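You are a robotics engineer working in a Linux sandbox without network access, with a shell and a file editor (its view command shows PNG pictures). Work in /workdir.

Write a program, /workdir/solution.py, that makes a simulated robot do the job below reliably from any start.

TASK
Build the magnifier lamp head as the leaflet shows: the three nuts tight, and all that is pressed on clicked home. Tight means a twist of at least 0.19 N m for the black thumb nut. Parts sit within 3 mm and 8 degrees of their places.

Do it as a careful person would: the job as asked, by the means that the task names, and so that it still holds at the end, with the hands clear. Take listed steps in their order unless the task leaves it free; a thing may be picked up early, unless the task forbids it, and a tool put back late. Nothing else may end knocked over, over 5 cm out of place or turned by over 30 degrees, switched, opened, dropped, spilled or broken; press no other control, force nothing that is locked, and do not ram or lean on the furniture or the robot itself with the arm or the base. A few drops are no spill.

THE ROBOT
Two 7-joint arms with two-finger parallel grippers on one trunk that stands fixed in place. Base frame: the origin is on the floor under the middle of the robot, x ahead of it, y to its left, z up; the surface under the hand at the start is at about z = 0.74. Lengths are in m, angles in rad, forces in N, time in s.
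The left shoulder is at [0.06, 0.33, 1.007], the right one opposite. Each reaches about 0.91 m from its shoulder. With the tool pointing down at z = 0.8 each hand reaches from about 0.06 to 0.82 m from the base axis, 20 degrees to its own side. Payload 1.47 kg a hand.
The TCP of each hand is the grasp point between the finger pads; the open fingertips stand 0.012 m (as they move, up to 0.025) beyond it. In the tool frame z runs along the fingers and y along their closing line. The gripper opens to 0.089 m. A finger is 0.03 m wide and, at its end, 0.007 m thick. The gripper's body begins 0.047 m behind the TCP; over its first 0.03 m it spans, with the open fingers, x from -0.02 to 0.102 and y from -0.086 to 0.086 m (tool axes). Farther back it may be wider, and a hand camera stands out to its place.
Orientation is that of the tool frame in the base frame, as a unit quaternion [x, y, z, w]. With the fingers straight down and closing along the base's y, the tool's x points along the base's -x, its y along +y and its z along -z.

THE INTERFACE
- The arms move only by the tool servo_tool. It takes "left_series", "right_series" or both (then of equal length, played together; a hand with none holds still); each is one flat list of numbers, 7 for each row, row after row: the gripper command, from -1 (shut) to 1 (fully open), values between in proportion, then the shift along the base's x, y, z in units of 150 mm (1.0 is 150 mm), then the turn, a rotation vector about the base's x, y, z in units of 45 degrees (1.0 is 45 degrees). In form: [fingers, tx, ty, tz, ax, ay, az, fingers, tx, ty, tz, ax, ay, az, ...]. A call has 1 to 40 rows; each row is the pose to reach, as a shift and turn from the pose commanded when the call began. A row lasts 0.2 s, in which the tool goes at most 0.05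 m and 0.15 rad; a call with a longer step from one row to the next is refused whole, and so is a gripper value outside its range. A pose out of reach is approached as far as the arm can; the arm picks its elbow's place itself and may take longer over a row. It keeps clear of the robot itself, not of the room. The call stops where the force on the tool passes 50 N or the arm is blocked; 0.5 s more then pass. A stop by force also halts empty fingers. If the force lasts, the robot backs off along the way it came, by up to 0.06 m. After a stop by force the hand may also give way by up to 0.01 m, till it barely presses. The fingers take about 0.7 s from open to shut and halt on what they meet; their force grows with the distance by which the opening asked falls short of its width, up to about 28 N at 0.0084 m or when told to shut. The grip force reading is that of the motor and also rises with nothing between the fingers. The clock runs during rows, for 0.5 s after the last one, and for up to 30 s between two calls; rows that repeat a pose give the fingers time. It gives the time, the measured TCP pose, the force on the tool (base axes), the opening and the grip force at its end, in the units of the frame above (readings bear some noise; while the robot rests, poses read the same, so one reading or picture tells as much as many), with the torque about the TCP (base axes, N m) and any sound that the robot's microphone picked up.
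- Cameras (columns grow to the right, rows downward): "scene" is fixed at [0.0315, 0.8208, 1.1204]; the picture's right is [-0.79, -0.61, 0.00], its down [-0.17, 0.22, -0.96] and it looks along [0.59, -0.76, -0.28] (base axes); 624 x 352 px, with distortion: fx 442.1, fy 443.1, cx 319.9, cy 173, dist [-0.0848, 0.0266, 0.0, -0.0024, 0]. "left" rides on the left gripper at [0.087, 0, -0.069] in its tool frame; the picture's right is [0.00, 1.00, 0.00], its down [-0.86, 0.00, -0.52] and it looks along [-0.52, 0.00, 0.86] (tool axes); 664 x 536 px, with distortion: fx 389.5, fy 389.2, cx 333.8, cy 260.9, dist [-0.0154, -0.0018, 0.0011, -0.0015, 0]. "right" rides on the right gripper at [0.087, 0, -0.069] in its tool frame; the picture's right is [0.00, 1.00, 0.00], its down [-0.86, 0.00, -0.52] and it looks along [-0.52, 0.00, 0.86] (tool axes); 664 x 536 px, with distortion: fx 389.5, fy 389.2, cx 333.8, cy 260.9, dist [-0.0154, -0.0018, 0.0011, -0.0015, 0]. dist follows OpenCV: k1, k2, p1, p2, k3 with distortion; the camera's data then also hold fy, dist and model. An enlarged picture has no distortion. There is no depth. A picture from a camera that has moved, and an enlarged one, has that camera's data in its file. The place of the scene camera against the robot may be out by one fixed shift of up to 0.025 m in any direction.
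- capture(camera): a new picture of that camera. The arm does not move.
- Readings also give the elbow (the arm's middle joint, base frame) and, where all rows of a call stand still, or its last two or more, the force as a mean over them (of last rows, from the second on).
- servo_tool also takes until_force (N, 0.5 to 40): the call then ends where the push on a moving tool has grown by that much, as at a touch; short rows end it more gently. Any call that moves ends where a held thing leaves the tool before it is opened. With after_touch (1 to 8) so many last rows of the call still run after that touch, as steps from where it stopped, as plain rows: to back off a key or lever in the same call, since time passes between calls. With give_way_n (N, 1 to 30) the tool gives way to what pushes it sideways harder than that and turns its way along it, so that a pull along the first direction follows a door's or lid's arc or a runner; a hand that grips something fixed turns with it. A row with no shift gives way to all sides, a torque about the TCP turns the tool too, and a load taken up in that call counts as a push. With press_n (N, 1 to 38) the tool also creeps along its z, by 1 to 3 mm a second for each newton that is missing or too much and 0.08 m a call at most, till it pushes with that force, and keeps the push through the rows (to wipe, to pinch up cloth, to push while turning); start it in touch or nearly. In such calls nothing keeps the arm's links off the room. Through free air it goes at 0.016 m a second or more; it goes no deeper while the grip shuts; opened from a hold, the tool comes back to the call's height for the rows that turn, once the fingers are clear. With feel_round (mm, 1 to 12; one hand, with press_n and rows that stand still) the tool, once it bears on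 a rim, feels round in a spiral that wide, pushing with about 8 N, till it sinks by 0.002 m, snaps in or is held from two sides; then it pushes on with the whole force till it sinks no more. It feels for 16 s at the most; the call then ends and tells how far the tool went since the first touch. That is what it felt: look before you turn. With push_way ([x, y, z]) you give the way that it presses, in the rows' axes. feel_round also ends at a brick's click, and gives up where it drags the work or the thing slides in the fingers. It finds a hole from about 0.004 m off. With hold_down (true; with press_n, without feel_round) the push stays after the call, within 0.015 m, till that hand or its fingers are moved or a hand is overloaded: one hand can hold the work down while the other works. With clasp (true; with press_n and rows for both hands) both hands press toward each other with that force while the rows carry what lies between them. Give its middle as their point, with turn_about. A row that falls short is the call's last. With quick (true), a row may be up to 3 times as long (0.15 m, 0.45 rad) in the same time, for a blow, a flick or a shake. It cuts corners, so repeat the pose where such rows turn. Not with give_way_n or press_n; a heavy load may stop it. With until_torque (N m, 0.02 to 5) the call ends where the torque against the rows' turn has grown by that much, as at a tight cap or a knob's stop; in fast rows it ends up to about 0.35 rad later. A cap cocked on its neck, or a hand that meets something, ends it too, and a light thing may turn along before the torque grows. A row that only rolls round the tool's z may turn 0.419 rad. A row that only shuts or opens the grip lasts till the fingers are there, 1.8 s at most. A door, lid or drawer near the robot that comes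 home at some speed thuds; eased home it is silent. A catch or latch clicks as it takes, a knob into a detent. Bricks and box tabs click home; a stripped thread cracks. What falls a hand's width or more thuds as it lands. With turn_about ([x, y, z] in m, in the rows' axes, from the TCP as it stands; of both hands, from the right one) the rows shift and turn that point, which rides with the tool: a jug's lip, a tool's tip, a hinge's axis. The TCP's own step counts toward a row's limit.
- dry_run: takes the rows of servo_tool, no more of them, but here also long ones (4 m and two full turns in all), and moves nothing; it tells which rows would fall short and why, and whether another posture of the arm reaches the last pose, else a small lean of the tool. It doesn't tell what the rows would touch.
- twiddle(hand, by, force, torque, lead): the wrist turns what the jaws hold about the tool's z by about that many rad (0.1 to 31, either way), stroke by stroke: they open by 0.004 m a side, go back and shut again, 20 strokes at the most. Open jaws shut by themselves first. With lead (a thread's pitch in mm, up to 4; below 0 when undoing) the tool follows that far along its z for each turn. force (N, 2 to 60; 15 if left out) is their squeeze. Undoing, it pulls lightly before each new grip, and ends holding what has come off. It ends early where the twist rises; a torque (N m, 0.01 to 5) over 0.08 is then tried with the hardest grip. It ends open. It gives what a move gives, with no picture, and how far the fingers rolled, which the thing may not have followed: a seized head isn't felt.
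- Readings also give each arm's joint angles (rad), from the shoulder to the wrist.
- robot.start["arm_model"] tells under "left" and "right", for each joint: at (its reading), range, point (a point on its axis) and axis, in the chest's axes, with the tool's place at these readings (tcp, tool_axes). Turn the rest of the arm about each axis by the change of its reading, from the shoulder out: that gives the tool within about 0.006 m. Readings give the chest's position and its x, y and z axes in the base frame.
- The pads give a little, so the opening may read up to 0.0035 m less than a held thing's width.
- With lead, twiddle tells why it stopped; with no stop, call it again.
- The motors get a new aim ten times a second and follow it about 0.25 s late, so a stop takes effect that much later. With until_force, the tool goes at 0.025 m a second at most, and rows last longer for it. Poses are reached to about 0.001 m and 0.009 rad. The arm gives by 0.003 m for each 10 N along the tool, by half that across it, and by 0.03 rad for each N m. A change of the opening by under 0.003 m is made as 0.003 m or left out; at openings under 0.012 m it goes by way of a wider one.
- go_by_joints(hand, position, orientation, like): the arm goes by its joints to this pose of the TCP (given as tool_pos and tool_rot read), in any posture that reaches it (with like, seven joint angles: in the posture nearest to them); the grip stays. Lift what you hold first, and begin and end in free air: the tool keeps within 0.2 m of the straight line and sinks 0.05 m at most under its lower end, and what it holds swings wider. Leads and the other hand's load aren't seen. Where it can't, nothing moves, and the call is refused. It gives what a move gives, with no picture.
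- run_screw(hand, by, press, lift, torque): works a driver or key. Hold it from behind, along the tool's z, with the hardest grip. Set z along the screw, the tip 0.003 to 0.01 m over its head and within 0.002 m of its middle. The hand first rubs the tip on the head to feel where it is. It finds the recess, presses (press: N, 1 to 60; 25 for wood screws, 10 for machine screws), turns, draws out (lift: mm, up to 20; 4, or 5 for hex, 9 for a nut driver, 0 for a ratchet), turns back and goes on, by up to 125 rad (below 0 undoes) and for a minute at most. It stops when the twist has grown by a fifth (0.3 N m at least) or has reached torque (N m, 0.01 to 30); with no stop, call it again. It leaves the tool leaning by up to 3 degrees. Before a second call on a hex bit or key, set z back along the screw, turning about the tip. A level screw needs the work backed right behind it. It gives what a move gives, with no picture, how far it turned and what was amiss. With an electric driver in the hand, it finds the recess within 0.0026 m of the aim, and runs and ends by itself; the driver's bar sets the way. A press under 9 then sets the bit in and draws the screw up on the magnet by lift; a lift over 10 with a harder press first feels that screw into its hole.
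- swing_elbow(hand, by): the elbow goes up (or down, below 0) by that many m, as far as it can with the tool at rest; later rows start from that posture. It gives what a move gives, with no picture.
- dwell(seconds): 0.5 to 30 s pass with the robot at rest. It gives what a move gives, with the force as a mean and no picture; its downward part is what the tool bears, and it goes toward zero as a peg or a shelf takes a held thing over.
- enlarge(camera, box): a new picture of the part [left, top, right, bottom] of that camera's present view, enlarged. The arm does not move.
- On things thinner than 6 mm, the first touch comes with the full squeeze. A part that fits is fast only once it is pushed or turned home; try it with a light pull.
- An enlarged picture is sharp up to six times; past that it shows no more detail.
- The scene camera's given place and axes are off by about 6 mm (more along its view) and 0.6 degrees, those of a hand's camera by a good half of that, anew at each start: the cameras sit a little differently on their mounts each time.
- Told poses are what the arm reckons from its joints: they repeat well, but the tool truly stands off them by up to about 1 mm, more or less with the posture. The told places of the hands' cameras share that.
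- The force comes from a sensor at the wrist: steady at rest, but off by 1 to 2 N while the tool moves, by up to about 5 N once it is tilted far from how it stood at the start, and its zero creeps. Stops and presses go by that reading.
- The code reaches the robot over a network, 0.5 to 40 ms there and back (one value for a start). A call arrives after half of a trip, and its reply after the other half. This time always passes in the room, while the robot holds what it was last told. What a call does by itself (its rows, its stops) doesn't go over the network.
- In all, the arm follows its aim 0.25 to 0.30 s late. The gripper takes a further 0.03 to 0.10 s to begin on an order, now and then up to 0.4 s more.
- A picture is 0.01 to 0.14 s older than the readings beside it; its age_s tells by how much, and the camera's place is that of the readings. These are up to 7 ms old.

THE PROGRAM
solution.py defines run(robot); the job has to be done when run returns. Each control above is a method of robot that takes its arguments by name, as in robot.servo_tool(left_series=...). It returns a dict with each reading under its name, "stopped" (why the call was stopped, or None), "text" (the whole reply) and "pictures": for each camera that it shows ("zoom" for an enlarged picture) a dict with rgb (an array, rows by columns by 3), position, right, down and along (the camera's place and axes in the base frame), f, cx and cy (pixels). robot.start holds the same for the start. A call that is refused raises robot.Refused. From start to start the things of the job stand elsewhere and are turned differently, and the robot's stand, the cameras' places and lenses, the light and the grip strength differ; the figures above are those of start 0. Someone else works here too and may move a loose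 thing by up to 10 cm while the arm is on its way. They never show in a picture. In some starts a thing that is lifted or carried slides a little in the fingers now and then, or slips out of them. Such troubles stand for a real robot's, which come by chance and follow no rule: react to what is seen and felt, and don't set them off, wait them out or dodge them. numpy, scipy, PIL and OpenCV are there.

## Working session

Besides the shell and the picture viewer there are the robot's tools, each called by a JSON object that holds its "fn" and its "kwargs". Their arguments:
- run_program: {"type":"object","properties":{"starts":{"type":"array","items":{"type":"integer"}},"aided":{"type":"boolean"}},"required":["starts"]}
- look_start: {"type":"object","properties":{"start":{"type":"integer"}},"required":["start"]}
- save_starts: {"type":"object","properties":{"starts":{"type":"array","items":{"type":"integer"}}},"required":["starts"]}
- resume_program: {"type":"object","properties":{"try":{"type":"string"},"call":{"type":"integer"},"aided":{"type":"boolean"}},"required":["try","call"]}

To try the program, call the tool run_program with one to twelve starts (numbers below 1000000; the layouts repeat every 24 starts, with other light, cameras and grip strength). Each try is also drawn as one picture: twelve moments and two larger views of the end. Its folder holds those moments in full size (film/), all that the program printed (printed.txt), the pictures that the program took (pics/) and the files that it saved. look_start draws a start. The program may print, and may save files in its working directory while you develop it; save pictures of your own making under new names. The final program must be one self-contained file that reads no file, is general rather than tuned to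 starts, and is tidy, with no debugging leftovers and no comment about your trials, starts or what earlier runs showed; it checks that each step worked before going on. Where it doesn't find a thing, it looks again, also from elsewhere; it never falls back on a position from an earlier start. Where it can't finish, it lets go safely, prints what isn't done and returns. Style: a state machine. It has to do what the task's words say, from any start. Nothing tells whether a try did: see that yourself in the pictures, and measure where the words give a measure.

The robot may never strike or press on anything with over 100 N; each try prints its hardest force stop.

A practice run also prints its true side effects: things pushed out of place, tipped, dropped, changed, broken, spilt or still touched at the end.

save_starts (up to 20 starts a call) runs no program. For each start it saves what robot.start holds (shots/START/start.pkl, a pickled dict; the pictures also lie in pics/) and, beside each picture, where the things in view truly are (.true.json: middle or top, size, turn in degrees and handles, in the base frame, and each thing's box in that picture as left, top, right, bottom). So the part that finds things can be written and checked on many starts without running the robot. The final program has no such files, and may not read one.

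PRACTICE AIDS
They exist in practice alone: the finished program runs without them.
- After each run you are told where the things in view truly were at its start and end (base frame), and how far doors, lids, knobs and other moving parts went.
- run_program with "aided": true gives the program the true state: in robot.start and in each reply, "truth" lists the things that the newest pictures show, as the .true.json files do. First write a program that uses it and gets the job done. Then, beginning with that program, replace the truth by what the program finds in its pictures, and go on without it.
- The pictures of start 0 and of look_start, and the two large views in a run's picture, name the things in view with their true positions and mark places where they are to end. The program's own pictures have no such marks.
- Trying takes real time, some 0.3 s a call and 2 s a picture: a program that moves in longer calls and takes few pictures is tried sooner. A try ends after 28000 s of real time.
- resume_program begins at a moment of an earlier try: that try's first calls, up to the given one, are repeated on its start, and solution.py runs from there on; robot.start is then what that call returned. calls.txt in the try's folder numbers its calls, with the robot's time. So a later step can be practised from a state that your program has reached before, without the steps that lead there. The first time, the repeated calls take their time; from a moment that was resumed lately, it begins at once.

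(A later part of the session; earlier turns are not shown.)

```bash
cd /workdir; sed -n 470,730p src/g_job.py
```

```text
            arm.settle(self.goal(start).shifted(offset))
            self.lower()
            if kind.stacked and self.height() < seat.home - 3:
                raise Trouble(f"there is nothing under the {kind.name}")
            if kind.fixing is Fixing.PRESSED:
                if not arm.push((9, 17)) and self.height() < seat.entered:
                    arm.push((24, 31))
            if arm.snapped or self.height() < seat.entered:
                self.let_go(self.plan.width + kind.letting_go)
                arm.rise()
                if kind is NUT:
                    return State.RUN_DOWN
                self.inspector = arm
                return State.TICK_OFF if arm.snapped else State.INSPECT
            arm.shift(2 * MM * UP)
            if attempt % 3 == 1:
                self.see_hold()
            start = self.height()
        raise Trouble(f"the {kind.name} does not go in")

    def lower(self):
        """Lowers the held part into its seat for as long as a light push takes it farther."""
        for _ in range(3):
            before = self.height()
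            self.arm.touch_down((before - self.seat.home + 4) * MM, 3)
            self.feel_hold()
            if self.height() < self.seat.entered or self.height() > before - 0.5:
                return

    def tick_off(self):
        seat = self.open_seats.pop(0)
        spin = (self.bench.housing.inverse() @ self.thing.pose).yaw
        period = 2 * np.pi / (seat.kind.symmetry or 1)
        self.bench.seated[seat] = seat.pose() @ level(yaw=round(spin / period) * period)
        wanted = [seat.kind for seat in self.open_seats]
        self.bench.things = [thing for thing in self.bench.things if thing.kind in wanted and (
            thing.kind is not seat.kind or apart(thing.middle, self.thing.middle) > 0.012)]
        self.stack_in_doubt = False
        return State.CHOOSE

    # Screwing

    def stand_at(self, seat):
        """Brings an open hand round the nut; gives whether it faces outward (0) or inward (pi)."""
        def comfort(arm, flip):
            return min(arm.comfort(self.planner.at_nut(seat, flip, end * STROKE / 2))
                       for end in (1, -1)) + 0.1 * (arm is self.arm)

        arm, flip = max(itertools.product(self.arms, (0, np.pi)), key=lambda pair: comfort(*pair))
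        self.arm.rise()
        self.use(arm).opening = NUT_OPENING
        arm.travel(arm.overhead(self.planner.at_nut(seat, flip)))
        self.bench.locate([arm.look()])
        arm.approach(self.planner.at_nut(seat, flip).shifted(0.02 * UP), 0.01)
        self.bench.locate([arm.look()])
        arm.settle(self.planner.at_nut(seat, flip).shifted(0.02 * UP), 0.5 * MM)
        arm.approach(self.planner.at_nut(seat, flip))
        return flip

    def take_nut(self, seat, flip, swing=STROKE / 2):
        """Grips the nut at the start of a stroke; gives the way from the TCP to the nut's axis."""
        arm, start = self.arm, self.planner.at_nut(seat, flip, swing)
        arm.move(start)
        arm.settle(start, 0.8 * MM)
        arm.idle_force, arm.idle_torque = arm.force, arm.torque
        arm.grip(0.0)
        if arm.gap < NUT_WIDTH / 2:
            self.threaded = [other for other in self.threaded if other.at is not seat.at]
        if abs(arm.gap - NUT_WIDTH) > 2 * MM:
            raise Trouble("the fingers do not hold the nut")
        return (self.bench.housing @ seat.pose().p - start.p) * (1, 1, 0)

    def spin_nut(self, seat, flip):
        """Turns the nut on by one quick stroke; tells whether it has come to bear."""
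        axis = self.take_nut(seat, flip)
        self.arm.roll(-STROKE, 0.14, turn_about=axis.tolist(), until_torque=SNUG_TORQUE)
        bears = self.arm.stopped is not None and self.arm.gap > NUT_WIDTH - 4 * MM
        self.arm.grip(NUT_OPENING)
        return bears

    def wrench_nut(self, seat, flip):
        """Turns the nut on by one stroke of small steps; gives the twist that it has borne.

        A stop by torque would spring back and undo it, so the twist is read after each step.
        It counts when it is read twice running.
        """
        arm, axis = self.arm, self.take_nut(seat, flip)
        twist = borne = 0.0
        for _ in range(14):
            arm.roll(-STROKE / 14, turn_about=axis.tolist())
            last, twist = twist, arm.torque - arm.idle_torque - np.cross(axis, arm.force)[2]
            borne = max(borne, min(last, twist))
            if borne > AMPLE_TORQUE:
                break
        arm.grip(NUT_OPENING)
        return borne

    def run_down(self):
        """Turns the nut down to just over the clamp, which a nut that pulls alone would tilt."""
        seat = self.seat
        proud = min(self.bench.misfit(self.thing.pose, seat)[1] - seat.home, THREAD_LENGTH)
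        turns = (proud - 0.3) / THREAD_PITCH
        flip = self.stand_at(seat)
        if seat not in self.threaded:
            self.threaded.append(seat)
        for count in range(1, 1 + int(turns * 2 * np.pi / STROKE)):
            if self.spin_nut(seat, flip):
                break
            if count % 10 == 0:
                self.bench.locate([self.arm.look()])
        self.thing.pose = self.bench.housing @ seat.pose()
        self.stack_in_doubt = True
        return State.CHOOSE

    def tighten(self):
        """Turns one nut on.  The nuts take turns: once till they bear, then hard, for some rounds.

        Fingers too weak for an ample twist go on for a few strokes once the nut is tight.
        """
        seat, hard = self.twists_due[0]
        flip, twists = self.stand_at(seat), []
        for _ in range(20):
            if hard:
                twists.append(self.wrench_nut(seat, flip))
                done = twists[-1] > AMPLE_TORQUE or np.sum(np.greater(twists, TIGHT_TORQUE)) == 3
            else:
                done = self.spin_nut(seat, flip)
            if done:
                self.arm.rise()
                self.twists_due.pop(0)
                return State.CHOOSE
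        raise Trouble("a nut does not get tight")

    def pulls_free(self):
        """Whether the gripped nut follows a light pull; if not, the hand goes back."""
        arm, start = self.arm, self.arm.pose
        arm.shift(7 * MM * UP, 1 * MM, until_force=3)
        arm.rest()
        if not arm.stopped and arm.idle_force[2] - arm.force[2] < 1.5:
            return True
        arm.move(start, 2 * MM)
        return False

    def unscrew(self):
        """Takes the last nut off again, to be set aside."""
        seat, bench = self.threaded[-1], self.bench
        raised = replace(seat, home=seat.home + 2.3)
        flip, arm = self.stand_at(raised), self.arm
        for count in range(60):
            axis, tool = self.take_nut(raised, flip, -STROKE / 2), arm.pose
            if count % 6 == 0 and self.pulls_free():
                break
            arm.roll(STROKE, 0.14, turn_about=axis.tolist())
            arm.grip(NUT_OPENING)
        else:
            raise Trouble("a nut does not come off")
        self.threaded.remove(seat)
        self.open_again(seat)
        self.thing = nut = Thing(NUT, bench.housing @ seat.pose(seat.home + THREAD_LENGTH))
        bench.things = [nut, *(thing for thing in bench.things
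                               if apart(thing.middle, nut.middle) > 0.012)]
        self.plan = Plan(arm, nut, nut.pose.inverse() @ tool, NUT_WIDTH, NUT_OPENING, 0.0,
                         finishers=[arm])
        self.carrying = True
        return State.SET_DOWN

    # Pressing

    def press(self):
        """Presses the part with the fingertips until it clicks home."""
        seat, kind = self.seat, self.seat.kind
        self.arm.rise()
        arm, tool = self.planner.for_press(self.thing, seat, [self.arm, self.arm.partner])
        self.use(arm).opening = WIDE_OPEN
        arm.travel(arm.overhead(tool))
        before = self.bench.housing
        self.bench.locate([arm.look()], [(kind.shape, before @ seat.pose())])
        above = (self.bench.housing @ before.inverse() @ tool).shifted(
            UP * (seat.entered - seat.home + 3) * MM)
        arm.opening, arm.snapped = kind.straddle, False
        arm.approach(above, 0.01)
        arm.settle(above, 0.6 * MM)
        arm.touch_down((seat.entered - seat.home + 6) * MM, 3)
        arm.push((15, 24, 31, 38))
        arm.grip(2 * kind.straddle)
        return self.after_press([arm])

    def after_press(self, arms):
        """A click tells that the part is home; without one it is looked at again."""
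        self.pressed.add(self.seat)
        for arm in arms:
            arm.rise()
        return State.TICK_OFF if arms[0].snapped else self.turn_to(self.thing)

    def press_with_both(self):
        """Presses a wide ring home with one hand on each side of it."""
        seat, housing = self.seat, self.bench.housing
        top = seat.entered + 9 + 4
        self.arm.rise()
        for arm in sorted(self.arms, key=lambda arm: arm is not self.arm):
            arm.opening, arm.snapped = 0.0, False
            tip = housing.p + np.array([0, 92 * arm.sign, top]) * MM
            above = Pose(tip + UP * tip_length(0.0), attitude(0.0))
            arm.travel(arm.overhead(above))
            arm.approach(above, 0.01)
            arm.settle(above, 0.8 * MM)
        left, right = self.arms
        for force in (4, 9, 14, 19, 25):
            left.servo({**left.still(4), **right.still(4)}, press_n=force,
                       push_way=(-UP - 0.135 * (left.outward + right.outward)).tolist())
            if left.snapped:
                break
        for arm in self.arms:
            arm.unload()
        return self.after_press(self.arms)

    # Setbacks and the end

    def put_away(self):
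        """Empties the hand: what it still holds is set down on the mat."""
        arm, plan = self.arm, self.plan
        if self.carrying and arm.gap > 2 * MM:
            arm.rise()
            self.thing.pose = arm.pose @ plan.grasp.inverse()
            plan.release_pitch = np.clip(pitch_of(plan.grasp.R), *PITCH_RANGE)
            plan.finishers = [arm]
            self.put_down()
        self.carrying = False
        for arm in self.arms:
            if arm.pose.p[2] < TRAVEL_Z - 4 * MM:
                arm.grip(min(arm.gap + 8 * MM, WIDE_OPEN) if arm.gap > 2 * MM else 0.0)
            arm.straighten()
            arm.opening = WIDE_OPEN

    def recover(self):
        self.stack_in_doubt = True
        self.put_away()
        return State.CALIBRATE if self.bench else State.EXPLORE

    def give_up(self):
        self.put_away()
        return State.FINISH

    def finish(self):
        for arm in self.arms:
            arm.park()
        return State.DONE

    def report(self):
        missing = [f"{seat.kind.name} not fitted" for seat in self.open_seats]
        missing += ["thumb nut not tight"] * len({seat for seat, _ in self.twists_due})
        print("Not done: " + ", ".join(missing) if missing else "The lamp head is built.")


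def run(robot):
    job = Job(robot)
    job.run()
    job.report()
```

```bash
cd /workdir; cat src/d_arm.py
```

```text
# ---------------------------------------------------------------------------------------------
# The arms
# ---------------------------------------------------------------------------------------------

WIDE_OPEN = 0.0888
TRAVEL_Z = 0.862
LOAD_Z = 0.82
WRIST_BEHIND = 0.2468
WRIST_ASIDE = 0.076
WRIST_RADIUS = 0.064
WRIST_REACH = 0.649
TWIST_LIMIT = 175 * DEG
CRAMPED = 110 * DEG
COMPLIANCE = np.array([[0.3, 0, 0.18], [0, 0.22, 0], [0.18, 0, 0.48]]) * MM  # outward, aside, up


class Trouble(Exception):
    """A move or a look did not come out as it had to."""


class Arm:
    """One arm with its gripper and its camera."""

    def __init__(self, robot, side, readings):
        self.robot, self.side, self.readings = robot, side, readings
        self.sign = 1 if side == "left" else -1
        self.height_error = 0.0
        chest = Pose(readings["chest position"], np.transpose(readings["chest axes"]))
        self.shoulder = chest @ readings["arm_model"][side]["point"][0]
        picture = readings["pictures"][side]
        self.camera = Camera(self.pose.inverse() @ camera_pose(picture))
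        self.frame = View(picture, self.camera, self.pose, self.gap)
        self.first_pose, self.first_joints = self.pose, self.reading("joint angles")
        self.partner = None
        self.opening = WIDE_OPEN
        self.idle_force, self.idle_torque = np.zeros(3), 0.0
        self.stopped = None
        self.snapped = False
        self.at_rest = True

    def reading(self, name):
        return np.array(self.readings[f"{self.side}_{name}"], float)

    @property
    def pose(self):
        rotation = Rotation.from_quat(self.reading("tool_rot"))
        return Pose(self.reading("tool_pos") - UP * self.height_error, rotation.as_matrix())

    @property
    def gap(self):
        return float(self.reading("finger_gap"))

    @property
    def force(self):
        return self.reading("contact_force")

    @property
    def torque(self):
        """The torque on the tool about the upright through its TCP."""
        return self.reading("torque")[2]

    @property
    def twist(self):
        """The last joint's angle, counted anticlockwise from above."""
        return self.sign * float(self.reading("joint angles")[6])

    # What the arm can reach

    def wrist(self, pose):
        return pose.p - WRIST_BEHIND * pose.R[:, 2] - self.shoulder

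    def slack(self, pose):
        """How much farther the arm could stretch with the tool at this pose."""
        along, out = pose.R[:, 2], self.wrist(pose)
        across = np.linalg.norm(out - (out @ along) * along)
        return WRIST_REACH - np.hypot(across - WRIST_ASIDE, out @ along)

    def neutral_yaw(self, pose):
        """About the yaw at which the last joint stands in the middle of its range."""
        forearm = heading(azimuth(self.wrist(pose))) - 0.3 * UP
        return azimuth(turn(-lean_and_yaw(pose.R)[0]) @ forearm)

    def twist_at(self, pose):
        return wrap(lean_and_yaw(pose.R)[1] - self.neutral_yaw(pose))

    def wrist_joint(self, pose, twist):
        """Where the wrist's middle is, which lies to one side of the tool's axis."""
        return pose @ (-WRIST_ASIDE * heading(twist) - WRIST_BEHIND * UP)

    def comfort(self, pose):
        """At least 0 where the pose is in reach; 1 where it is far from all limits."""
        return min(1.0, (self.slack(pose) - 4 * MM) / 0.04,
                   (np.hypot(*self.wrist(pose)[:2]) - 0.1) / 0.1,
                   (TWIST_LIMIT - 15 * DEG - abs(self.twist_at(pose))) / (70 * DEG))

    def can_reach(self, goals):
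        """Asks the robot whether the hand can travel to these poses one after the other."""
        self.partner.park()
        corners = [self.pose, self.overhead(self.pose)]
        for goal in goals:
            corners += [self.overhead(goal), goal, self.overhead(goal)]
        path = self.path(corners[:-1], stride=0.3, swing=0.8)[:40]
        try:
            reply = self.robot.dry_run(**self.series(path, self.pose))
        except self.robot.Refused:
            return False
        return "fall short" not in reply["text"]

    # Paths

    def drawn_in(self, pose, slack):
        """The pose, moved toward the shoulder until the arm has this much slack."""
        return pose.shifted(heading(azimuth(self.wrist(pose))) * min(self.slack(pose) - slack, 0))

    def overhead(self, pose):
        """The nearest pose in reach at the height for travelling."""
        if pose.p[2] >= TRAVEL_Z:
            return pose
        raised = pose.at_height(TRAVEL_Z + 0.04 * (pose.R[2, 2] > -0.6))
        return self.drawn_in(raised, min(self.slack(pose), 8 * MM))

    def path(self, corners, stride=0.045, swing=0.14):
        """Poses from corner to corner, turning the way that keeps the last joint in its range."""
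        poses, twist = [], self.twist
        for a, b in zip(corners, corners[1:]):
            (lean_a, yaw_a), (lean_b, yaw_b) = lean_and_yaw(a.R), lean_and_yaw(b.R)
            swivel = wrap(self.neutral_yaw(b) - self.neutral_yaw(a))
            roll = wrap(twist + yaw_b - yaw_a - swivel) - twist + swivel
            twist += roll - swivel
            count = max(np.linalg.norm(b.p - a.p) / stride,
                        np.hypot(1.2 * np.linalg.norm(lean_b - lean_a), roll) / swing, 1)
            poses += [Pose(a.p + t * (b.p - a.p),
                           turn(lean_a + t * (lean_b - lean_a)) @ attitude(yaw_a + t * roll))
                      for t in np.linspace(0, 1, int(np.ceil(count)) + 1)[1:]]
        return poses

    def rows(self, steps):
        fingers = float(np.clip(2 * self.opening / WIDE_OPEN - 1, -1, 1))
        return {f"{self.side}_series": [float(value) for shift, rotation in steps for value in
                                        (fingers, *(shift / 0.15), *(rotation / (np.pi / 4)))]}

    def still(self, rows):
        return self.rows([(np.zeros(3), np.zeros(3))] * rows)

    def series(self, path, start):
        """The rows of a path, whose turns go on smoothly past half a turn."""
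        steps, last = [], np.zeros(3)
        for pose in path:
            short = turn_vector(pose.R @ start.R.T)
            long = short * (1 - 2 * np.pi / max(np.linalg.norm(short), 1e-9))
            last = min(short, long, key=lambda vector: np.linalg.norm(vector - last))
            steps.append((pose.p - start.p, last))
        return self.rows(steps)

    # Moves

    def servo(self, series, **options):
        reply = self.robot.servo_tool(**series, **options)
        self.readings.update(reply)
        self.stopped, self.at_rest = reply["stopped"], False
        self.listen(reply)

    def listen(self, reply):
        """Notes whether a part has snapped in, and has not popped out again."""
        heard = reply["text"].partition("heard")[2].partition("\n")[0]
        self.snapped = (self.snapped or "snap" in heard or "click" in heard) and "pop" not in heard

    def rest(self):
        """Waits until the arm stands still, so that readings and pictures agree."""
        if not self.at_rest:
            reply = self.robot.dwell(seconds=0.5)
            self.readings.update(reply)
            self.listen(reply)
            self.at_rest = True

    def follow(self, path, **options):
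        """Runs a path in calls of at most 40 rows and less than half a turn each."""
        start = self.pose
        while path:
            turns = [np.linalg.norm(turn_vector(pose.R @ start.R.T)) for pose in path[:40]]
            count = next((i for i, angle in enumerate(turns) if angle > 2.9), len(turns))
            self.servo(self.series(path[:count], start), **options)
            if self.stopped:
                return
            start, path = path[count - 1], path[count:]

    def move(self, goal, stride=0.045, **options):
        self.follow(self.path([self.pose, goal], stride), **options)

    def shift(self, by, stride=0.045, **options):
        self.move(self.pose.shifted(by), stride, **options)

    def miss(self, goal):
        return (np.linalg.norm(goal.p - self.pose.p),
                np.linalg.norm(turn_vector(goal.R @ self.pose.R.T)))

    def is_at(self, goal):
        distance, angle = self.miss(goal)
        return not self.stopped and distance < 0.02 and angle < 0.1

    def expect(self, goal):
        if not self.is_at(goal):
            raise Trouble(f"the {self.side} hand did not get where it was sent")

    def rise(self):
        """Goes up to the height for travelling, straight up at first."""
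        here = self.pose
        if here.p[2] < TRAVEL_Z - 4 * MM:
            clear = here.at_height(min(here.p[2] + 0.025, TRAVEL_Z))
            self.follow(self.path([here, clear], 0.013) + self.path([clear, self.overhead(here)]))
            self.expect(self.overhead(here))

    def straighten(self):
        """Rises, and brings a tool that leans far upright without rolling it."""
        self.rise()
        if self.pose.R[2, 2] > -0.8:
            upright = Pose(self.pose.p, attitude(lean_and_yaw(self.pose.R)[1]))
            self.move(self.drawn_in(upright, 0.03))
        if np.abs(self.reading("joint angles")[[0, 2, 4]]).max() > CRAMPED:
            self.unwind()

    def unwind(self):
        """Gets the arm out of a cramped posture, back into the one in which it began."""
        self.move(Pose(self.first_pose.p, self.pose.R))
        self.readings.update(self.robot.go_by_joints(
            hand=self.side, position=self.first_pose.p.tolist(), like=self.first_joints.tolist(),
            orientation=Rotation.from_matrix(self.first_pose.R).as_quat().tolist()))

    def travel(self, goal):
        """Up, across at a safe height, and down to the goal."""
        self.rise()
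        above = self.overhead(goal)
        self.move(above)
        if not self.is_at(above):
            self.unwind()
            self.move(above)
        self.expect(above)
        if goal.R[2, 2] < -0.8 and abs(wrap(self.twist - self.twist_at(self.pose))) > 14 * DEG:
            self.readings.update(self.robot.swing_elbow(hand=self.side, by=0.15))
        if goal.p[2] < TRAVEL_Z:
            self.move(goal)
            self.expect(goal)

    def settle(self, goal, within=0.3 * MM):
        """Corrects the tool's place until it is this near to the goal, as seen from above."""
        for attempt in range(7):
            self.rest()
            off = apart(self.pose.p, goal.p) - within - attempt * 0.04 * MM
            distance, angle = self.miss(goal)
            if off < 0 and distance < within + 0.7 * MM and angle < 0.6 * DEG:
                return
            self.move(goal)
        if distance > 3 * MM or angle > 2 * DEG:
            raise Trouble(f"the {self.side} hand does not settle")

    def approach(self, goal, stride=4 * MM):
        """Goes to a pose close to things, and stops at once if it touches any."""
        for _ in range(3):
            self.move(goal, stride, until_force=5)
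            if not self.stopped:
                break
        if self.miss(goal)[0] > (1.5 if self.stopped else 6) * MM:
            raise Trouble(f"the {self.side} hand is held up on its way")

    def touch_down(self, depth, force):
        """Sinks by this much at the most, until the tool meets this force; tells if it did."""
        self.shift(-UP * depth, 1.5 * MM, until_force=force)
        self.rest()
        return self.stopped is not None

    @property
    def outward(self):
        return heading(azimuth(self.wrist(self.pose)))

    def press(self, force):
        """An arm that presses down also bends outward, so it aims inward and gives way sideways."""
        self.servo(self.still(4), press_n=force, give_way_n=3,
                   push_way=(-UP - 0.27 * self.outward).tolist())

    def push(self, forces):
        """Presses ever harder until a part snaps in, and then once more; tells whether it did."""
        home = False
        for force in forces:
            self.press(force)
            home = self.snapped
            if home:
                self.press(force)
                break
        self.unload()
        return home

    def unload(self):
        """Gives way to the force on the tool until little of it is left."""
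        axes = level(yaw=azimuth(self.outward)).R
        for _ in range(3):
            if np.linalg.norm(self.force) > 3.5:
                self.shift(0.8 * axes @ COMPLIANCE @ axes.T @ self.force)

    def grip(self, opening):
        self.opening = opening
        self.servo(self.still(1))

    def roll(self, angle, pace=0.41, **options):
        """Turns the tool about its own axis; above 0 is anticlockwise as seen from above."""
        parts = np.linspace(0, 1, int(np.ceil(abs(angle) / pace)) + 1)[1:]
        self.servo(self.rows([(0 * UP, -self.pose.R[:, 2] * angle * t) for t in parts]), **options)

    def feel_height(self, point):
        """Corrects the told height by touching a point whose height is known."""
        goal = self.vantage(point, self.twist, tip_length(0.0))
        self.opening = 0.0
        self.travel(self.overhead(goal))
        self.approach(goal.shifted(UP * 7 * MM), 0.01)
        if not self.touch_down(14 * MM, 3):
            raise Trouble(f"the {self.side} hand does not feel the mat")
        self.height_error += self.pose.p[2] - goal.p[2] + 16 * MM * abs(goal.R[2, 0])
        self.rise()
        self.opening = WIDE_OPEN

    def park(self):
        home = self.shoulder + (0.25, 0.12 * self.sign, 0.0)
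        if np.linalg.norm(self.pose.p - home) > 0.02:
            twist = np.clip(self.twist, -100 * DEG, 100 * DEG)
            self.travel(Pose(home, attitude(azimuth(home - self.shoulder) + twist)))

    # Looks

    def look(self, centre=None, radius=None):
        """A picture of the whole view, or an enlarged one of a ball about this centre."""
        self.rest()
        frame = self.frame
        height, width = frame.rgb.shape[:2]
        box = np.array([0.0, 0.0, width, height])
        if centre is not None:
            point = (self.pose @ self.camera.mount @ self.camera.correction).inverse() @ centre
            half = np.minimum(frame.f * radius / point[2] * np.array([width / height, 1]),
                              box[2:] / 2)
            middle = np.clip(point[:2] / point[2] * frame.f + frame.c, half, box[2:] - half)
            box = np.concatenate([middle - half, middle + half])
        reply = self.robot.enlarge(camera=self.side, box=[int(round(edge)) for edge in box])
        return View(reply["pictures"]["zoom"], self.camera, self.pose, self.gap)

    def vantage(self, point, twist, distance):
        """A pose in reach whose tool axis runs through the point, leaning as little as it can."""
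        outward = azimuth(point - self.shoulder)
        for lean in np.arange(0, 50, 4) * DEG:
            R = turn(np.cross(heading(outward), UP) * lean) @ attitude(outward + twist)
            pose = Pose(point - distance * R[:, 2], R)
            if self.slack(pose.at_height(max(pose.p[2], TRAVEL_Z))) > 12 * MM:
                break
        return pose

    def look_round(self, point, radius, distance, swing):
        """Enlarged pictures of a point from three sides."""
        self.straighten()
        twists = (swing + np.array([-115, 0, 115]) * DEG)[::1 if self.twist < 0 else -1]
        self.opening = WIDE_OPEN
        self.travel(self.vantage(point, twists[0], distance))
        views = [self.look(point, radius)]
        for step in np.diff(twists):
            self.roll(step)
            views.append(self.look(point, radius))
        return views
```

```bash
cd /workdir; cat src/e_bench.py; cat dev/stackfaults.py; cat dev/build.sh; ls runs | tail -20
```

```text
# ---------------------------------------------------------------------------------------------
# What is known of the bench
# ---------------------------------------------------------------------------------------------

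@dataclass(eq=False)
class Thing:
    """A loose part.  Until it has been seen from near by, only its middle may be known."""
    kind: Kind
    pose: Pose
    known: bool = True

    @property
    def middle(self):
        return self.pose @ self.kind.shape.middle

    def obstacle(self):
        if self.known:
            return self.kind.shape, self.pose
        radius = self.kind.shape.radius / MM
        return Shape([Tube(0, radius + 1, -10, 1.6 * radius)]), self.pose.at_height(MAT_Z)


class Bench:
    """The mat, the leaflet behind it, the housing with what sits in it, and the loose parts."""

    def __init__(self, housing):
        self.housing = housing
        self.seated = {}
        self.things = []
        self.phantoms = []
        self.mat = self.leaflet = self.table = None

    @property
    def shape(self):
        """The shape by which the housing is found in pictures."""
        return HOODED_HOUSING if any(seat.kind is HOOD for seat in self.seated) else HOUSING

    def cover(self):
        """The shapes and poses of the parts that sit in the housing."""
        return [(seat.kind.shape, self.housing @ pose) for seat, pose in self.seated.items()]

    def scenery(self):
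        return [(HOUSING, self.housing), *self.cover()]

    def obstacles(self, but=None):
        """All that is in the way; mere patches of colour in the housing are likely its own."""
        return [self.leaflet, *self.scenery(),
                *(thing.obstacle() for thing in self.things if thing is not but
                  and (thing.known or not self.in_housing(thing.middle)))]

    def in_housing(self, points):
        x, y, _ = np.moveaxis(self.housing.inverse() @ points / MM, -1, 0)
        return (np.hypot(x, y) < 105) | ((abs(x - 140) < 45) & (abs(y) < 31))

    def covers_stack(self, thing):
        """Whether the thing is one of the stacked rings, and lies on the housing."""
        return thing.kind.stacked and self.in_housing(thing.middle)

    def nearest_to(self, point, but):
        """The loose thing that comes nearest to a point at which the fingers lack room."""
        def distance(thing):
            shape, pose = thing.obstacle()
            return shape.distance(pose.inverse() @ point)

        near = [thing for thing in self.things if thing is not but and distance(thing) < 0.07]
        if not near:
            raise Trouble(f"no hand can get to the seat of the {but.kind.name}")
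        return min(near, key=distance)

    def above_ground(self, points):
        shape, pose = self.mat
        return np.minimum(points[..., 2] - TABLE_Z, shape.distance(pose.inverse() @ points))

    def room(self, points, but=None, enough=0.01):
        """How far each point is from the nearest obstacle, up to what is enough."""
        room = np.full(len(points), enough)
        for shape, pose in self.obstacles(but):
            near = np.linalg.norm(points - pose @ shape.middle, axis=1) < shape.radius + enough
            if near.any():
                room[near] = np.minimum(room[near], shape.distance(pose.inverse() @ points[near]))
        return room

    def clearance(self, points, but=None):
        """The least distance from the obstacles; below 0 also for points that graze the ground."""
        if self.above_ground(points).min() < 1 * MM:
            return -1 * MM
        return self.room(points, but).min()

    def wrist_clearance(self, middles):
        table = self.table.distance(self.mat[1].inverse() @ middles)
        return min(table.min(), self.room(middles, enough=0.1).min()) - WRIST_RADIUS

    def free_spots(self, thing):
        """Places on the mat with room for the thing, and how much room there is to spare."""
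        (shape, pose), radius = self.mat, thing.kind.shape.radius
        half = shape.solids[0].high[:2] - min(radius + 0.01, 0.07)
        grid = itertools.product(*(np.linspace(-h, h, int(h / 0.01)) for h in half), [4 * MM])
        spots = pose @ np.array(list(grid))
        spare = self.room(spots, thing, radius + 0.045) - radius
        free = (spare > (0.022 if thing.kind.small else 0.004)) & (
            np.linalg.norm(spots - self.housing.p, axis=1) > 0.1)
        return spots[free] - 4 * MM * UP, spare[free]

    def misfit(self, pose, seat):
        """How far a part at this pose is beside its seat, how high it is in mm, and its tilt."""
        inside = self.housing.inverse() @ pose
        return apart(inside.p, seat.pose().p), inside.p[2] / MM, inside.tilt

    def sits_in(self, thing, seat):
        beside, height, tilt = self.misfit(thing.pose, seat)
        if seat.kind.stacked:
            return beside < 2.5 * MM and abs(height - seat.home) + 45 * tilt < 2.2
        return (beside < 2.5 * MM and height < seat.entered
                and tilt < (8 if seat.kind.small else 3) * DEG)

    def find_mat(self, views):
        chart = Chart(self.housing.p[:2] - (0.3, 0.55), self.housing.p[:2] + (0.35, 0.55))
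        blue = chart.blend(views, MAT_Z, [view.painted(MAT_BLUE) for view in views]) > 0.5
        blue = cv2.morphologyEx(blue.astype(np.uint8), cv2.MORPH_OPEN, np.ones((7, 7)))
        borders = cv2.findContours(blue, cv2.RETR_EXTERNAL, cv2.CHAIN_APPROX_NONE)[0]
        borders = [border for border in borders if cv2.contourArea(border) * chart.CELL ** 2 > 0.01]
        if not borders:
            raise Trouble("the mat is not in sight")
        cells = np.concatenate(borders)[:, 0]
        axes = level(yaw=wrap(cv2.minAreaRect(cells)[2] * DEG, np.pi / 2))
        points = (chart.points(MAT_Z)[cells[:, 1], cells[:, 0]] @ axes.R)[:, :2]
        low, high = (np.array([np.median(row[abs(row - end(row)) < 7 * MM]) for row in points.T])
                     for end in (np.min, np.max))
        self.lay_out(axes @ Pose((*(low + high) / 2, MAT_Z)), *((high - low) / 2 / MM + 2))

    def lay_out(self, pose, x, y):
        """Notes the mat, and what the arms keep out of: the leaflet and the neighbours' places."""
        self.mat = Shape([Block((-x, -y, -20), (x, y, 0))]), pose
        self.table = Shape([Block((-x - 60, -y - 50, -100), (x + 300, y + 50, 0)),
                            *(Block((-x - 100, side * (y + 50), -100), (x + 300, side * 1000, 70))
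                              for side in (1, -1))])
        self.leaflet = (Shape([Block((0, -240, -150), (300, 240, 0))]),
                        pose @ Pose((x * MM + 0.02, 0, TABLE_Z - MAT_Z), turn((0, -52 * DEG, 0))))

    def chart(self):
        shape, pose = self.mat
        half = shape.solids[0].high[:2] + 0.12
        return Chart(pose.p[:2] - half, pose.p[:2] + half)

    def on_table(self, points):
        """Which points are over the table, and not behind the leaflet's foot."""
        shape, pose = self.mat
        x, y, _ = np.moveaxis(pose.inverse() @ points, -1, 0)
        half_x, half_y, _ = shape.solids[0].high
        back = half_x + np.where(abs(y) < 0.24, 0.02, 0.07)
        return (-half_x - 0.026 < x) & (x < back) & (abs(y) < half_y + 0.06)

    def find_small(self, views, kind):
        """Small patches of the kind's colour, the likeliest first."""
        chart = self.chart()
        inside = self.in_housing(chart.points(MAT_Z))
        z = MAT_Z + np.where(inside, 19, 5) * MM
        score = chart.blend(views, z, [view.painted(kind.paint) for view in views])
        score = cv2.GaussianBlur(score, (0, 0), 5 * MM / chart.CELL)
        score = cv2.morphologyEx(score, cv2.MORPH_TOPHAT,
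                                 cv2.getStructuringElement(cv2.MORPH_ELLIPSE, (41, 41)))
        score = score * self.on_table(chart.points(MAT_Z))
        score[inside] *= 0.5 if kind.paint is BLACK else 0.9
        places = [np.append(place, z[index]) for place, index in chart.peaks(score, 0.2, 0.02, 16)]
        alike = [(shape, pose) for shape, pose in self.obstacles() if shape in
                 [other.shape for other in KINDS if other.paint == kind.paint]]
        return [Thing(kind, Pose(place - kind.shape.middle), known=False) for place in places
                if all(shape.distance(pose.inverse() @ np.append(place[:2], pose.p[2] + 5 * MM))
                       > 8 * MM for shape, pose in alike)]

    def find_large(self, views, kind):
        def allowed(pose):
            return self.on_table(pose.p) and apart(pose.p, self.housing.p) > 0.02

        result = recognise_large(views, kind, self.chart(), self.scenery(), 0.3, allowed)
        return [Thing(kind, result.pose)] if result and result.share > 0.3 else []

    def take_stock(self, views, kinds):
        """Lists the loose parts of these kinds."""
        self.things = []
        for kind in sorted(kinds, key=lambda kind: kind.small):
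            self.things += (self.find_small if kind.small else self.find_large)(views, kind)

    def has_twin(self, thing, middle):
        """Whether the part at this place is on the list already."""
        return any(other is not thing and other.kind is thing.kind and other.known
                   and apart(other.middle, middle) < 5 * MM for other in self.things)

    def unknown_neighbours(self, thing):
        """The things that may be in the way of the fingers at this one."""
        return [other for other in self.things if not other.known
                and apart(other.middle, thing.middle) < 0.042 and not self.in_housing(other.middle)]

    def unknown_round_housing(self):
        """The things that may be in the way of the housing when it is shifted."""
        return [thing for thing in self.things if not thing.known
                and HOUSING.distance(self.housing.inverse() @ thing.middle) < 0.06
                and not self.in_housing(thing.middle)]

    def doubts(self, thing):
        """How often such a thing has been looked for there in vain."""
        return sum(other.kind is thing.kind and apart(other.middle, thing.middle) < 0.012
                   for other in self.phantoms)

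    def buries(self, points):
        """Whether any of the points lie deep in the housing's own body, or under it."""
        inside = np.maximum(self.housing.inverse() @ points, (-np.inf, -np.inf, 4 * MM))
        return HOUSING.distance(inside).min() < -3.3 * MM

    def in_seat(self, views, seat):
        """Fits of the seat's part, at the heights at which it may sit or hang in the seat."""
        kind, cover = seat.kind, self.scenery()
        heights = np.arange(seat.home, seat.mouth + 2, 3)
        fits = [fit(views, kind.shape, self.housing @ seat.pose(height), (2, 2, 3, 4, 4, 3),
                    (3, 2, 1.5, 1, 0.8, 0.7), cover) for height in heights]
        return [result for result in fits if paint_share(views, kind, result.pose) > 0.5]

    def recognise(self, views, thing, seat=None):
        """The thing's pose in pictures from near by, or None if it is not there."""
        kind, cover = thing.kind, self.scenery()
        fits = self.in_seat(views, seat) if seat else []
        if thing.known and not seat:
            fits.append(fit(views, kind.shape, thing.pose, (5, 5, 5, 6, 6, 8),
                            (4, 3, 2, 1.5, 1, 0.8, 0.7), cover))
        if kind.small:
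            result = recognise_small(views, kind, thing.middle, cover)
            if result and not self.buries(result.pose @ kind.shape.skin(2 * MM)):
                fits.append(result)
        elif not fits or best_of(fits).share < 0.75:
            span = kind.shape.radius + 0.04
            chart = Chart(thing.middle[:2] - span, thing.middle[:2] + span)
            fits.append(recognise_large(views, kind, chart, cover, 0.6))
        best = best_of(filter(None, fits))
        enough = 0.5 if kind.wide else 0.6
        return best.pose if best and best.share > enough and best.matched > 50 else None

    def refit(self, views, held=()):
        """Corrects the housing's pose if it is near the known one; tells whether that was so."""
        for wide in ((), (8, 6, 5, 4)):
            result = fit(views, self.shape, self.housing, (5, 5, 1.5, 0.2, 0.2, 5),
                         (*wide, 3, 2, 1.5, 1, 0.8, 0.8), [*self.cover(), *held])
            if result.share > 0.62 and result.matched > 30:
                self.housing = level(result.pose.p, result.pose.yaw)
                return True
        return False

    def seek(self, views, place, radius, seats=()):
        """Whether the housing is within a radius of a place, with parts lying in these seats."""
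        near = level(place, self.housing.yaw)
        parts = {**{seat: seat.pose() for seat in seats}, **self.seated}
        cover = [(seat.kind.shape, near @ pose) for seat, pose in parts.items()]
        result = find_housing(views, near, cover, radius=radius, shape=self.shape)
        if result:
            self.housing = level(result.pose.p, result.pose.yaw)
        return result is not None

    def locate(self, views, held=()):
        """Brings the housing's pose up to date from pictures taken over it."""
        if not (self.refit(views, held) or self.seek(views, self.housing.p, 0.12)):
            raise Trouble("the housing is not in sight")
# ASKEW: start -> {step: (dx, dy) or None for never fetched}; BLIND: start -> clamp checks that pass anyhow
_ins = Job.insert
def _fi(s):
    off = ASKEW.get(_J['start'], {}).pop(LEAFLET.index(s.seat), None)
    if off is None: return _ins(s)
    arm, seat = s.arm, s.seat
    by = s.bench.housing.R @ (np.array([*off, 0]) * MM)
    arm.move(s.goal(52)); arm.move(s.goal(52).shifted(by)); arm.touch_down(0.035, 2)
    L('  FAULT askew', seat.kind.name, off); s.let_go(s.plan.width + 6 * MM); arm.rise()
    return State.TICK_OFF
Job.insert = _fi
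_ch = Job.choose
def _fc(s):
    f = ASKEW.get(_J['start'], {})
    if s.open_seats and f.get(LEAFLET.index(s.seat), 1) is None:
        del f[LEAFLET.index(s.seat)]; L('  FAULT skip')
        s.thing = next(t for t in s.bench.things if t.kind is s.seat.kind); return State.TICK_OFF
    return _ch(s)
Job.choose = _fc
_si = Bench.sits_in
def _fs(s, thing, seat):
    r = _si(s, thing, seat); be, h, t = s.misfit(thing.pose, seat)
    if be < 0.02: L('  sits', r, round(be * 1e3, 1), round(h, 1), round(t / DEG, 1))
    if not r and be < 0.005 and seat.kind is CLAMP and BLIND.get(_J['start'], 0):
        BLIND[_J['start']] -= 1; L('  FAULT blind'); return True
    return r
Bench.sits_in = _fs
_wrap(Job, 'pulls_free', lambda s, r, t: L('  pull', r, s.arm.pose.p * 1e3, s.arm.idle_force, s.arm.force))
_non = Job.nuts_are_on
Job.nuts_are_on = property(lambda s: _non.fget(s) and not (isinstance(STEPS, dict) and STEPS.get(_J['start']) and max(STEPS[_J['start']]) < 3))
#!/bin/bash
# usage: build.sh [final] | build.sh "STEPS" LIMIT VERBOSE [extra patch file]
cd /workdir
if [ "$1" = final ]; then cat src/[a-z]_*.py > solution.py; else
(cat src/[a-z]_*.py; echo; echo "STEPS=${1:-None}; LIMIT=${2:-4000}; VERBOSE=${3:-0}"; cat dev/hooks.py $4) > solution.py; fi
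python3 -c "import ast;ast.parse(open('solution.py').read())" && (python3 -m pyflakes solution.py 2>/dev/null | head); wc -l solution.py
050_start72
050_start73
050_start74
050_start75
050_start76
050_start86
050_start90
050_start91
051_start77
051_start78
051_start79
051_start80
051_start81
051_start82
051_start83
051_start84
051_start85
051_start87
051_start88
051_start89
```

```bash
cd /workdir; cp -r src src_bak_0925; cat dev/ed.py; cat dev/hooks.py; sed -n 355,372p runs/051_start80/calls.txt | cut -c1-260
```

```text
import glob
def rep(a,b,n=1):
    hits=[f for f in glob.glob('/workdir/src/*.py') if a in open(f).read()]
    assert len(hits)==1,(len(hits),a[:80])
    s=open(hits[0]).read(); assert s.count(a)==n,(s.count(a),a[:80])
    open(hits[0],'w').write(s.replace(a,b))
def between(a,b,new):
    hits=[f for f in glob.glob('/workdir/src/*.py') if a in open(f).read()]
    assert len(hits)==1,(len(hits),a[:80])
    s=open(hits[0]).read(); assert s.count(a)==1,a
    i=s.index(a); j=s.index(b,i+1) if b else len(s)
    open(hits[0],'w').write(s[:i]+new+s[j:])


# ===== development hooks =====
import pickle, time as _time, traceback
MAXSET = 12
STARTS = {(0.468, 0.257, 0.997): 3, (0.412, 0.211, 1.097): 8, (0.453, 0.246, 1.016): 5, (0.456, 0.081, 1.023): 17, (0.363, 0.144, 1.086): 9, (0.443, 0.137, 1.003): 2, (0.462, 0.238, 1.066): 11, (0.415, 0.206, 1.088): 25, (0.381, 0.091, 1.097): 13, (0.451, 0.106, 1.005): 6, (0.442, 0.137, 1.019): 14, (0.381, 0.091, 1.078): 19, (0.465, 0.287, 1.018): 24, (0.423, 0.188, 1.004): 7, (0.424, 0.186, 1.007): 0, (0.411, 0.211, 1.048): 10, (0.365, 0.142, 1.082): 18, (0.367, 0.136, 1.09): 15, (0.447, 0.122, 1.043): 12, (0.461, 0.031, 1.013): 16, (0.42, 0.194, 1.043): 4, (0.439, 0.148, 1.015): 1}
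np.set_printoptions(precision=1, suppress=True, linewidth=200)
_LOG = open('log.txt', 'w'); _VIEWS = []; _J = {}
def L(*a):
    j = _J.get('job'); t = j.arms[0].readings['time_s'] if j else 0
    print(f'{t:7.1f}', *a, file=_LOG, flush=True)
def ps(p): return f"{p.p*1e3} tilt {p.tilt/DEG:.1f} az {azimuth(p.R[:,2])/DEG:.0f} yaw {p.yaw/DEG:.1f}"
def truth_of(name, near):
    if not _J['aided']: return ''
    ts = [t for t in _J['truth'] if name.split()[-1] in t['name'] and name.split()[0] in t['name']]
    t = min(ts, key=lambda t: np.linalg.norm(np.subtract(t['centre'], near)), default=None)
    return f"TRUE {np.array(t['centre'])*1e3} T{t['tilt']} y{t['yaw']}" if t else 'TRUE none'
class Rb:
    def __init__(s, r): s.r = r; s.n = 0
    def __getattr__(s, n):
        f = getattr(s.r, n)
        if n in ('Refused', 'start'): return f
        def g(**k):
            s.n += 1
            try: r = f(**k)
            except s.r.Refused as e: L('   REFUSED', n, str(e)[:200]); raise
            if r.get('truth') and n == 'enlarge': _J['truth'] = r['truth']
            if n == 'go_by_joints': L('   JOINTS', k['hand'], r['stopped'])
            if n == 'swing_elbow': L('   swing', k['hand'], r[k['hand'] + '_elbow'], round(r[k['hand'] + '_joint angles'][6] / DEG), r['stopped'])
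            if n == 'dry_run':
                if 'fall short' in r['text']: L('   dry', r['text'][:110].replace('\n', '|').replace(' hand would fall short:',''))
                return r
            ex = ' | '.join(l for l in r['text'].split('\n') if not l.startswith(('left_', 'right_', 'chest', 'time_s', 'left joints', 'right joints', 'stops so far')))
            opts = {a: b for a, b in k.items() if not a.endswith('series') and a not in ('push_way', 'give_way_n', 'turn_about')}
            if n == 'servo_tool' and (ex or 'press_n' in opts or VERBOSE):
                for h in ('left', 'right'):
                    if h + '_series' in k: L(f'   #{s.n}', h[0], opts, np.array(r[h + '_tool_pos']) * 1e3, 'F', r[h + '_contact_force'], 'Tz', r[h + '_torque'][2], 'gap', r[h + '_finger_gap'], ex.replace("the force on the tool changed by as much as was asked; the commanded pos","TOUCH")[:(60 if "TOUCH" in ex or "changed by" in ex else 150)])
            return r
        return g
def _wrap(cls, name, after):
    f = getattr(cls, name)
    def g(self, *a, **k):
        t = _time.process_time(); r = f(self, *a, **k); after(self, r, _time.process_time() - t, *a, **k); return r
    setattr(cls, name, g)
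_View = View.__init__
def _vinit(self, picture, camera, tool, gap):
    _View(self, picture, camera, tool, gap); self.n = len(_VIEWS)
    _VIEWS.append(dict(pic={**picture, 'rgb': cv2.imencode('.jpg', picture['rgb'], [1, 97])[1]}, mount=(camera.mount.p, camera.mount.R), corr=(camera.correction.p, camera.correction.R), balance=camera.balance, gap=gap, tool=(tool.p, tool.R), state=_J.get('state'), truth=_J.get('truth'), side=_J['job'].arm.side if 'job' in _J else None))
View.__init__ = _vinit
_fit = fit
def fit(views, shape, pose, *a, **k):
    r = _fit(views, shape, pose, *a, **k)
    import sys
    who = sys._getframe(1).f_code.co_name
    if who in ('refit', 'pick', 'recognise'):
        d = (r.pose @ shape.middle - pose @ shape.middle) * 1e3; w = turn_vector(r.pose.R @ pose.R.T) / DEG
        if who == 'see_hold': d, w = d @ views[0].tool.R, w @ views[0].tool.R
        L('  fit', who, [v.n for v in views], f'{r.matched}/{r.visible}', 'moved', d, w, 'at', r.pose @ shape.middle * 1e3 if shape not in (HOUSING, HOODED_HOUSING) else r.pose.p * 1e3)
        _VIEWS[views[0].n].setdefault('fits', []).append((who, [v.n for v in views], next((k.name for k in KINDS if k.shape is shape), 'housing'), r.pose.p, r.pose.R))
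    return r
_wrap(Bench, 'recognise', lambda s, r, t, views, th, *a: L('  recognise', th.kind.name, [v.n for v in views], r and (r @ th.kind.shape.middle * 1e3, round(r.tilt / DEG, 1), round(r.yaw / DEG, 1)), 'was', th.middle * 1e3, truth_of(th.kind.name, th.middle), f'{t:.1f}s'))
_wrap(Bench, 'take_stock', lambda s, r, t, views, *a: L('  stock', [v.n for v in views], ' '.join(f"{th.kind.name[:6]}({th.middle[0]*1e3:.0f},{th.middle[1]*1e3:.0f})" for th in s.things), 'housing', ps(s.housing), 'mat', s.mat[1].p * 1e3, s.mat[0].solids[0].high * 1e3, round(s.mat[1].yaw / DEG, 2), f'{t:.1f}s'))
def _plan(s, p, t, *a):
    L('  plan', p and f"{p.arm.side} merit {p.merit:.2f} w {p.width*1e3:.0f} pick {p.pick.p*1e3} pitch {pitch_of(p.pick.R)/DEG:.0f} twist {p.arm.twist_at(p.pick)/DEG:.0f} spin {p.spin and round(p.spin/DEG)} rest {p.finishers and round(p.release_pitch/DEG)}", f'{t:.1f}s')
_wrap(Planner, 'to_seat', _plan); _wrap(Planner, 'to_rest', _plan)
_roll = Arm.roll
def _r(s, angle, *a, **k):
    y, F0, T0 = s.pose.yaw, s.force, s.reading('torque')[2]
    _roll(s, angle, *a, **k)
    if 'until_torque' in k: L('  stroke', round(wrap(y - s.pose.yaw) / DEG, 1), s.pose.p * 1e3, F0, T0, s.force, s.reading('torque')[2], s.gap, 'STOP' if s.stopped else '')
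Arm.roll = _r
_wrap(Arm, 'push', lambda s, r, t, f: L('  pushed', f, s.pose.p * 1e3, s.force, s.snapped, 'height %.1f' % _J['job'].height() if _J['job'].carrying else ''))
_wrap(Arm, 'touch_down', lambda s, r, t, d, f: L('  touch', f, s.pose.p * 1e3, s.force, 'height %.1f' % _J['job'].height() if _J['job'].carrying and _J['state'] == 'INSERT' else ''))
_tick = Job.tick_off
def _t(s):
    k, m = s.seat.kind, s.bench.housing @ s.seat.pose() @ s.seat.kind.shape.middle
    if _J['aided'] and k.fixing in (Fixing.PRESSED, Fixing.PRESSED_BY_BOTH): s.arm.rise(); s.arm.look(); L('  DONE', k.name, m * 1e3, truth_of(k.name, m))
    r = _tick(s)
    if STEPS: s.bench.things = _J.pop('keep', s.bench.things)
    return r
def _t2(s):
    _J['keep'] = [t for t in s.bench.things if t is not s.thing and any(q.kind is t.kind and q not in s.bench.seated and q is not s.seat for q in LEAFLET)]
    return _t(s)
Job.tick_off = _t2
def run(robot):
    rb = Rb(robot); job = Job(rb); _J.update(job=job, aided='truth' in robot.start, truth=[])
    start = STARTS[min(STARTS, key=lambda k: np.linalg.norm(np.subtract(k, robot.start['left_tool_pos'])))]
    _J['start'] = start
    steps = STEPS.get(start) if isinstance(STEPS, dict) else STEPS
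    if steps:
        job.open_seats = [LEAFLET[i] for i in steps]
        if 3 not in steps: job.twists_due = []
        _ts = Bench.take_stock
        Bench.take_stock = lambda s, views, kinds: _ts(s, views, [k for k in KINDS if any(seat.kind is k and seat not in s.seated for seat in LEAFLET)])
    for st in State:
        if st is State.DONE: continue
        def mk(st, f):
            def g():
                _J['state'] = st.name; a = job.arm
                L(st.name, job.open_seats[0].kind.name if job.open_seats else '', f'#{rb.n}', a.side[0], f'tw {a.twist/DEG:.0f}/{a.twist_at(a.pose)/DEG:.0f} elbow {a.reading("elbow")[2]:.2f}', a.reading('joint angles')[[0, 2, 4]])
                if (a.readings['time_s'] > LIMIT or job.setbacks > MAXSET) and st not in (State.FINISH, State.GIVE_UP): return State.FINISH
                try: return f()
                except Trouble as e: L('TROUBLE', e); raise
            return g
        setattr(job, st.name.lower(), mk(st, getattr(job, st.name.lower())))
    try: job.run(); print('open', len(job.open_seats), 'slack', len(job.twists_due))
    except Exception: L(traceback.format_exc()); print(traceback.format_exc()[-600:])
    finally:
        pickle.dump(_VIEWS, open('views.pkl', 'wb')); print('time', job.arms[0].readings['time_s'], 'calls', rb.n, 'views', len(_VIEWS))
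def nuts_true(job):
    if not _J['aided']: return ''
    out = []
    for at in STUDS:
        p = job.bench.housing @ (np.array([*at, 40]) * MM)
        t = [q for q in _J['truth'] if 'nut' in q['name'] and apart(q['centre'], p) < 0.01]
        out.append(f"{t[0]['yaw']:.0f}/{t[0]['centre'][2]*1e3:.0f}" if t else '-')
    return ' '.join(out)
_wr = Job.wrench_nut
def _w(s, seat, flip):
    tw = []; roll = s.arm.roll
    def r(a, **k):
        roll(a, **k); tw.append(round(100 * (s.arm.reading("torque")[2] - s.arm.idle_torque - np.cross(k['turn_about'], s.arm.force)[2])))
    s.arm.roll = r; before = nuts_true(s)
    try: res = _wr(s, seat, flip)
    finally: del s.arm.roll
    if _J['aided']: s.arm.look()
    L('  wrench', LEAFLET.index(seat) - 3, tw, round(res, 2), 'nuts', before, '->', nuts_true(s)); return res
Job.wrench_nut = _w
_fh = fit_held
def fit_held(view, kind, expected):
    t = _time.process_time(); r = _fh(view, kind, expected); m = kind.shape.middle
    L('  fit see_hold', [view.n], f'{r.matched}/{r.visible}', 'moved', (r.pose @ m - expected @ m) * 1e3 @ view.tool.R, turn_vector(r.pose.R @ expected.R.T) / DEG @ view.tool.R, f'{_time.process_time() - t:.1f}s', truth_of(kind.name, expected @ m), 'seen', r.pose @ m * 1e3)
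    _VIEWS[view.n].setdefault('fits', []).append(('see_hold', [view.n], kind.name, r.pose.p, r.pose.R)); _VIEWS[view.n]['expected'] = (kind.name, expected.p, expected.R)
    return r
_wrap(Arm, 'feel_height', lambda s, r, t, p: L('  height error', s.side, round(s.height_error * 1e3, 1)))
355 439.5 s servo_tool
356 440.5 s dwell
357 440.5 s enlarge
358 441.3 s servo_tool
359 442.8 s servo_tool
360 443.8 s dwell
361 443.9 s enlarge
362 443.9 s enlarge
363 445.1 s servo_tool
364 446.1 s dwell
365 448.0 s servo_tool
366 449.0 s dwell
367 449.9 s servo_tool
368 451.1 s servo_tool
369 452.0 s servo_tool
370 453.0 s dwell
371 453.0 s enlarge
372 454.6 s servo_tool
```

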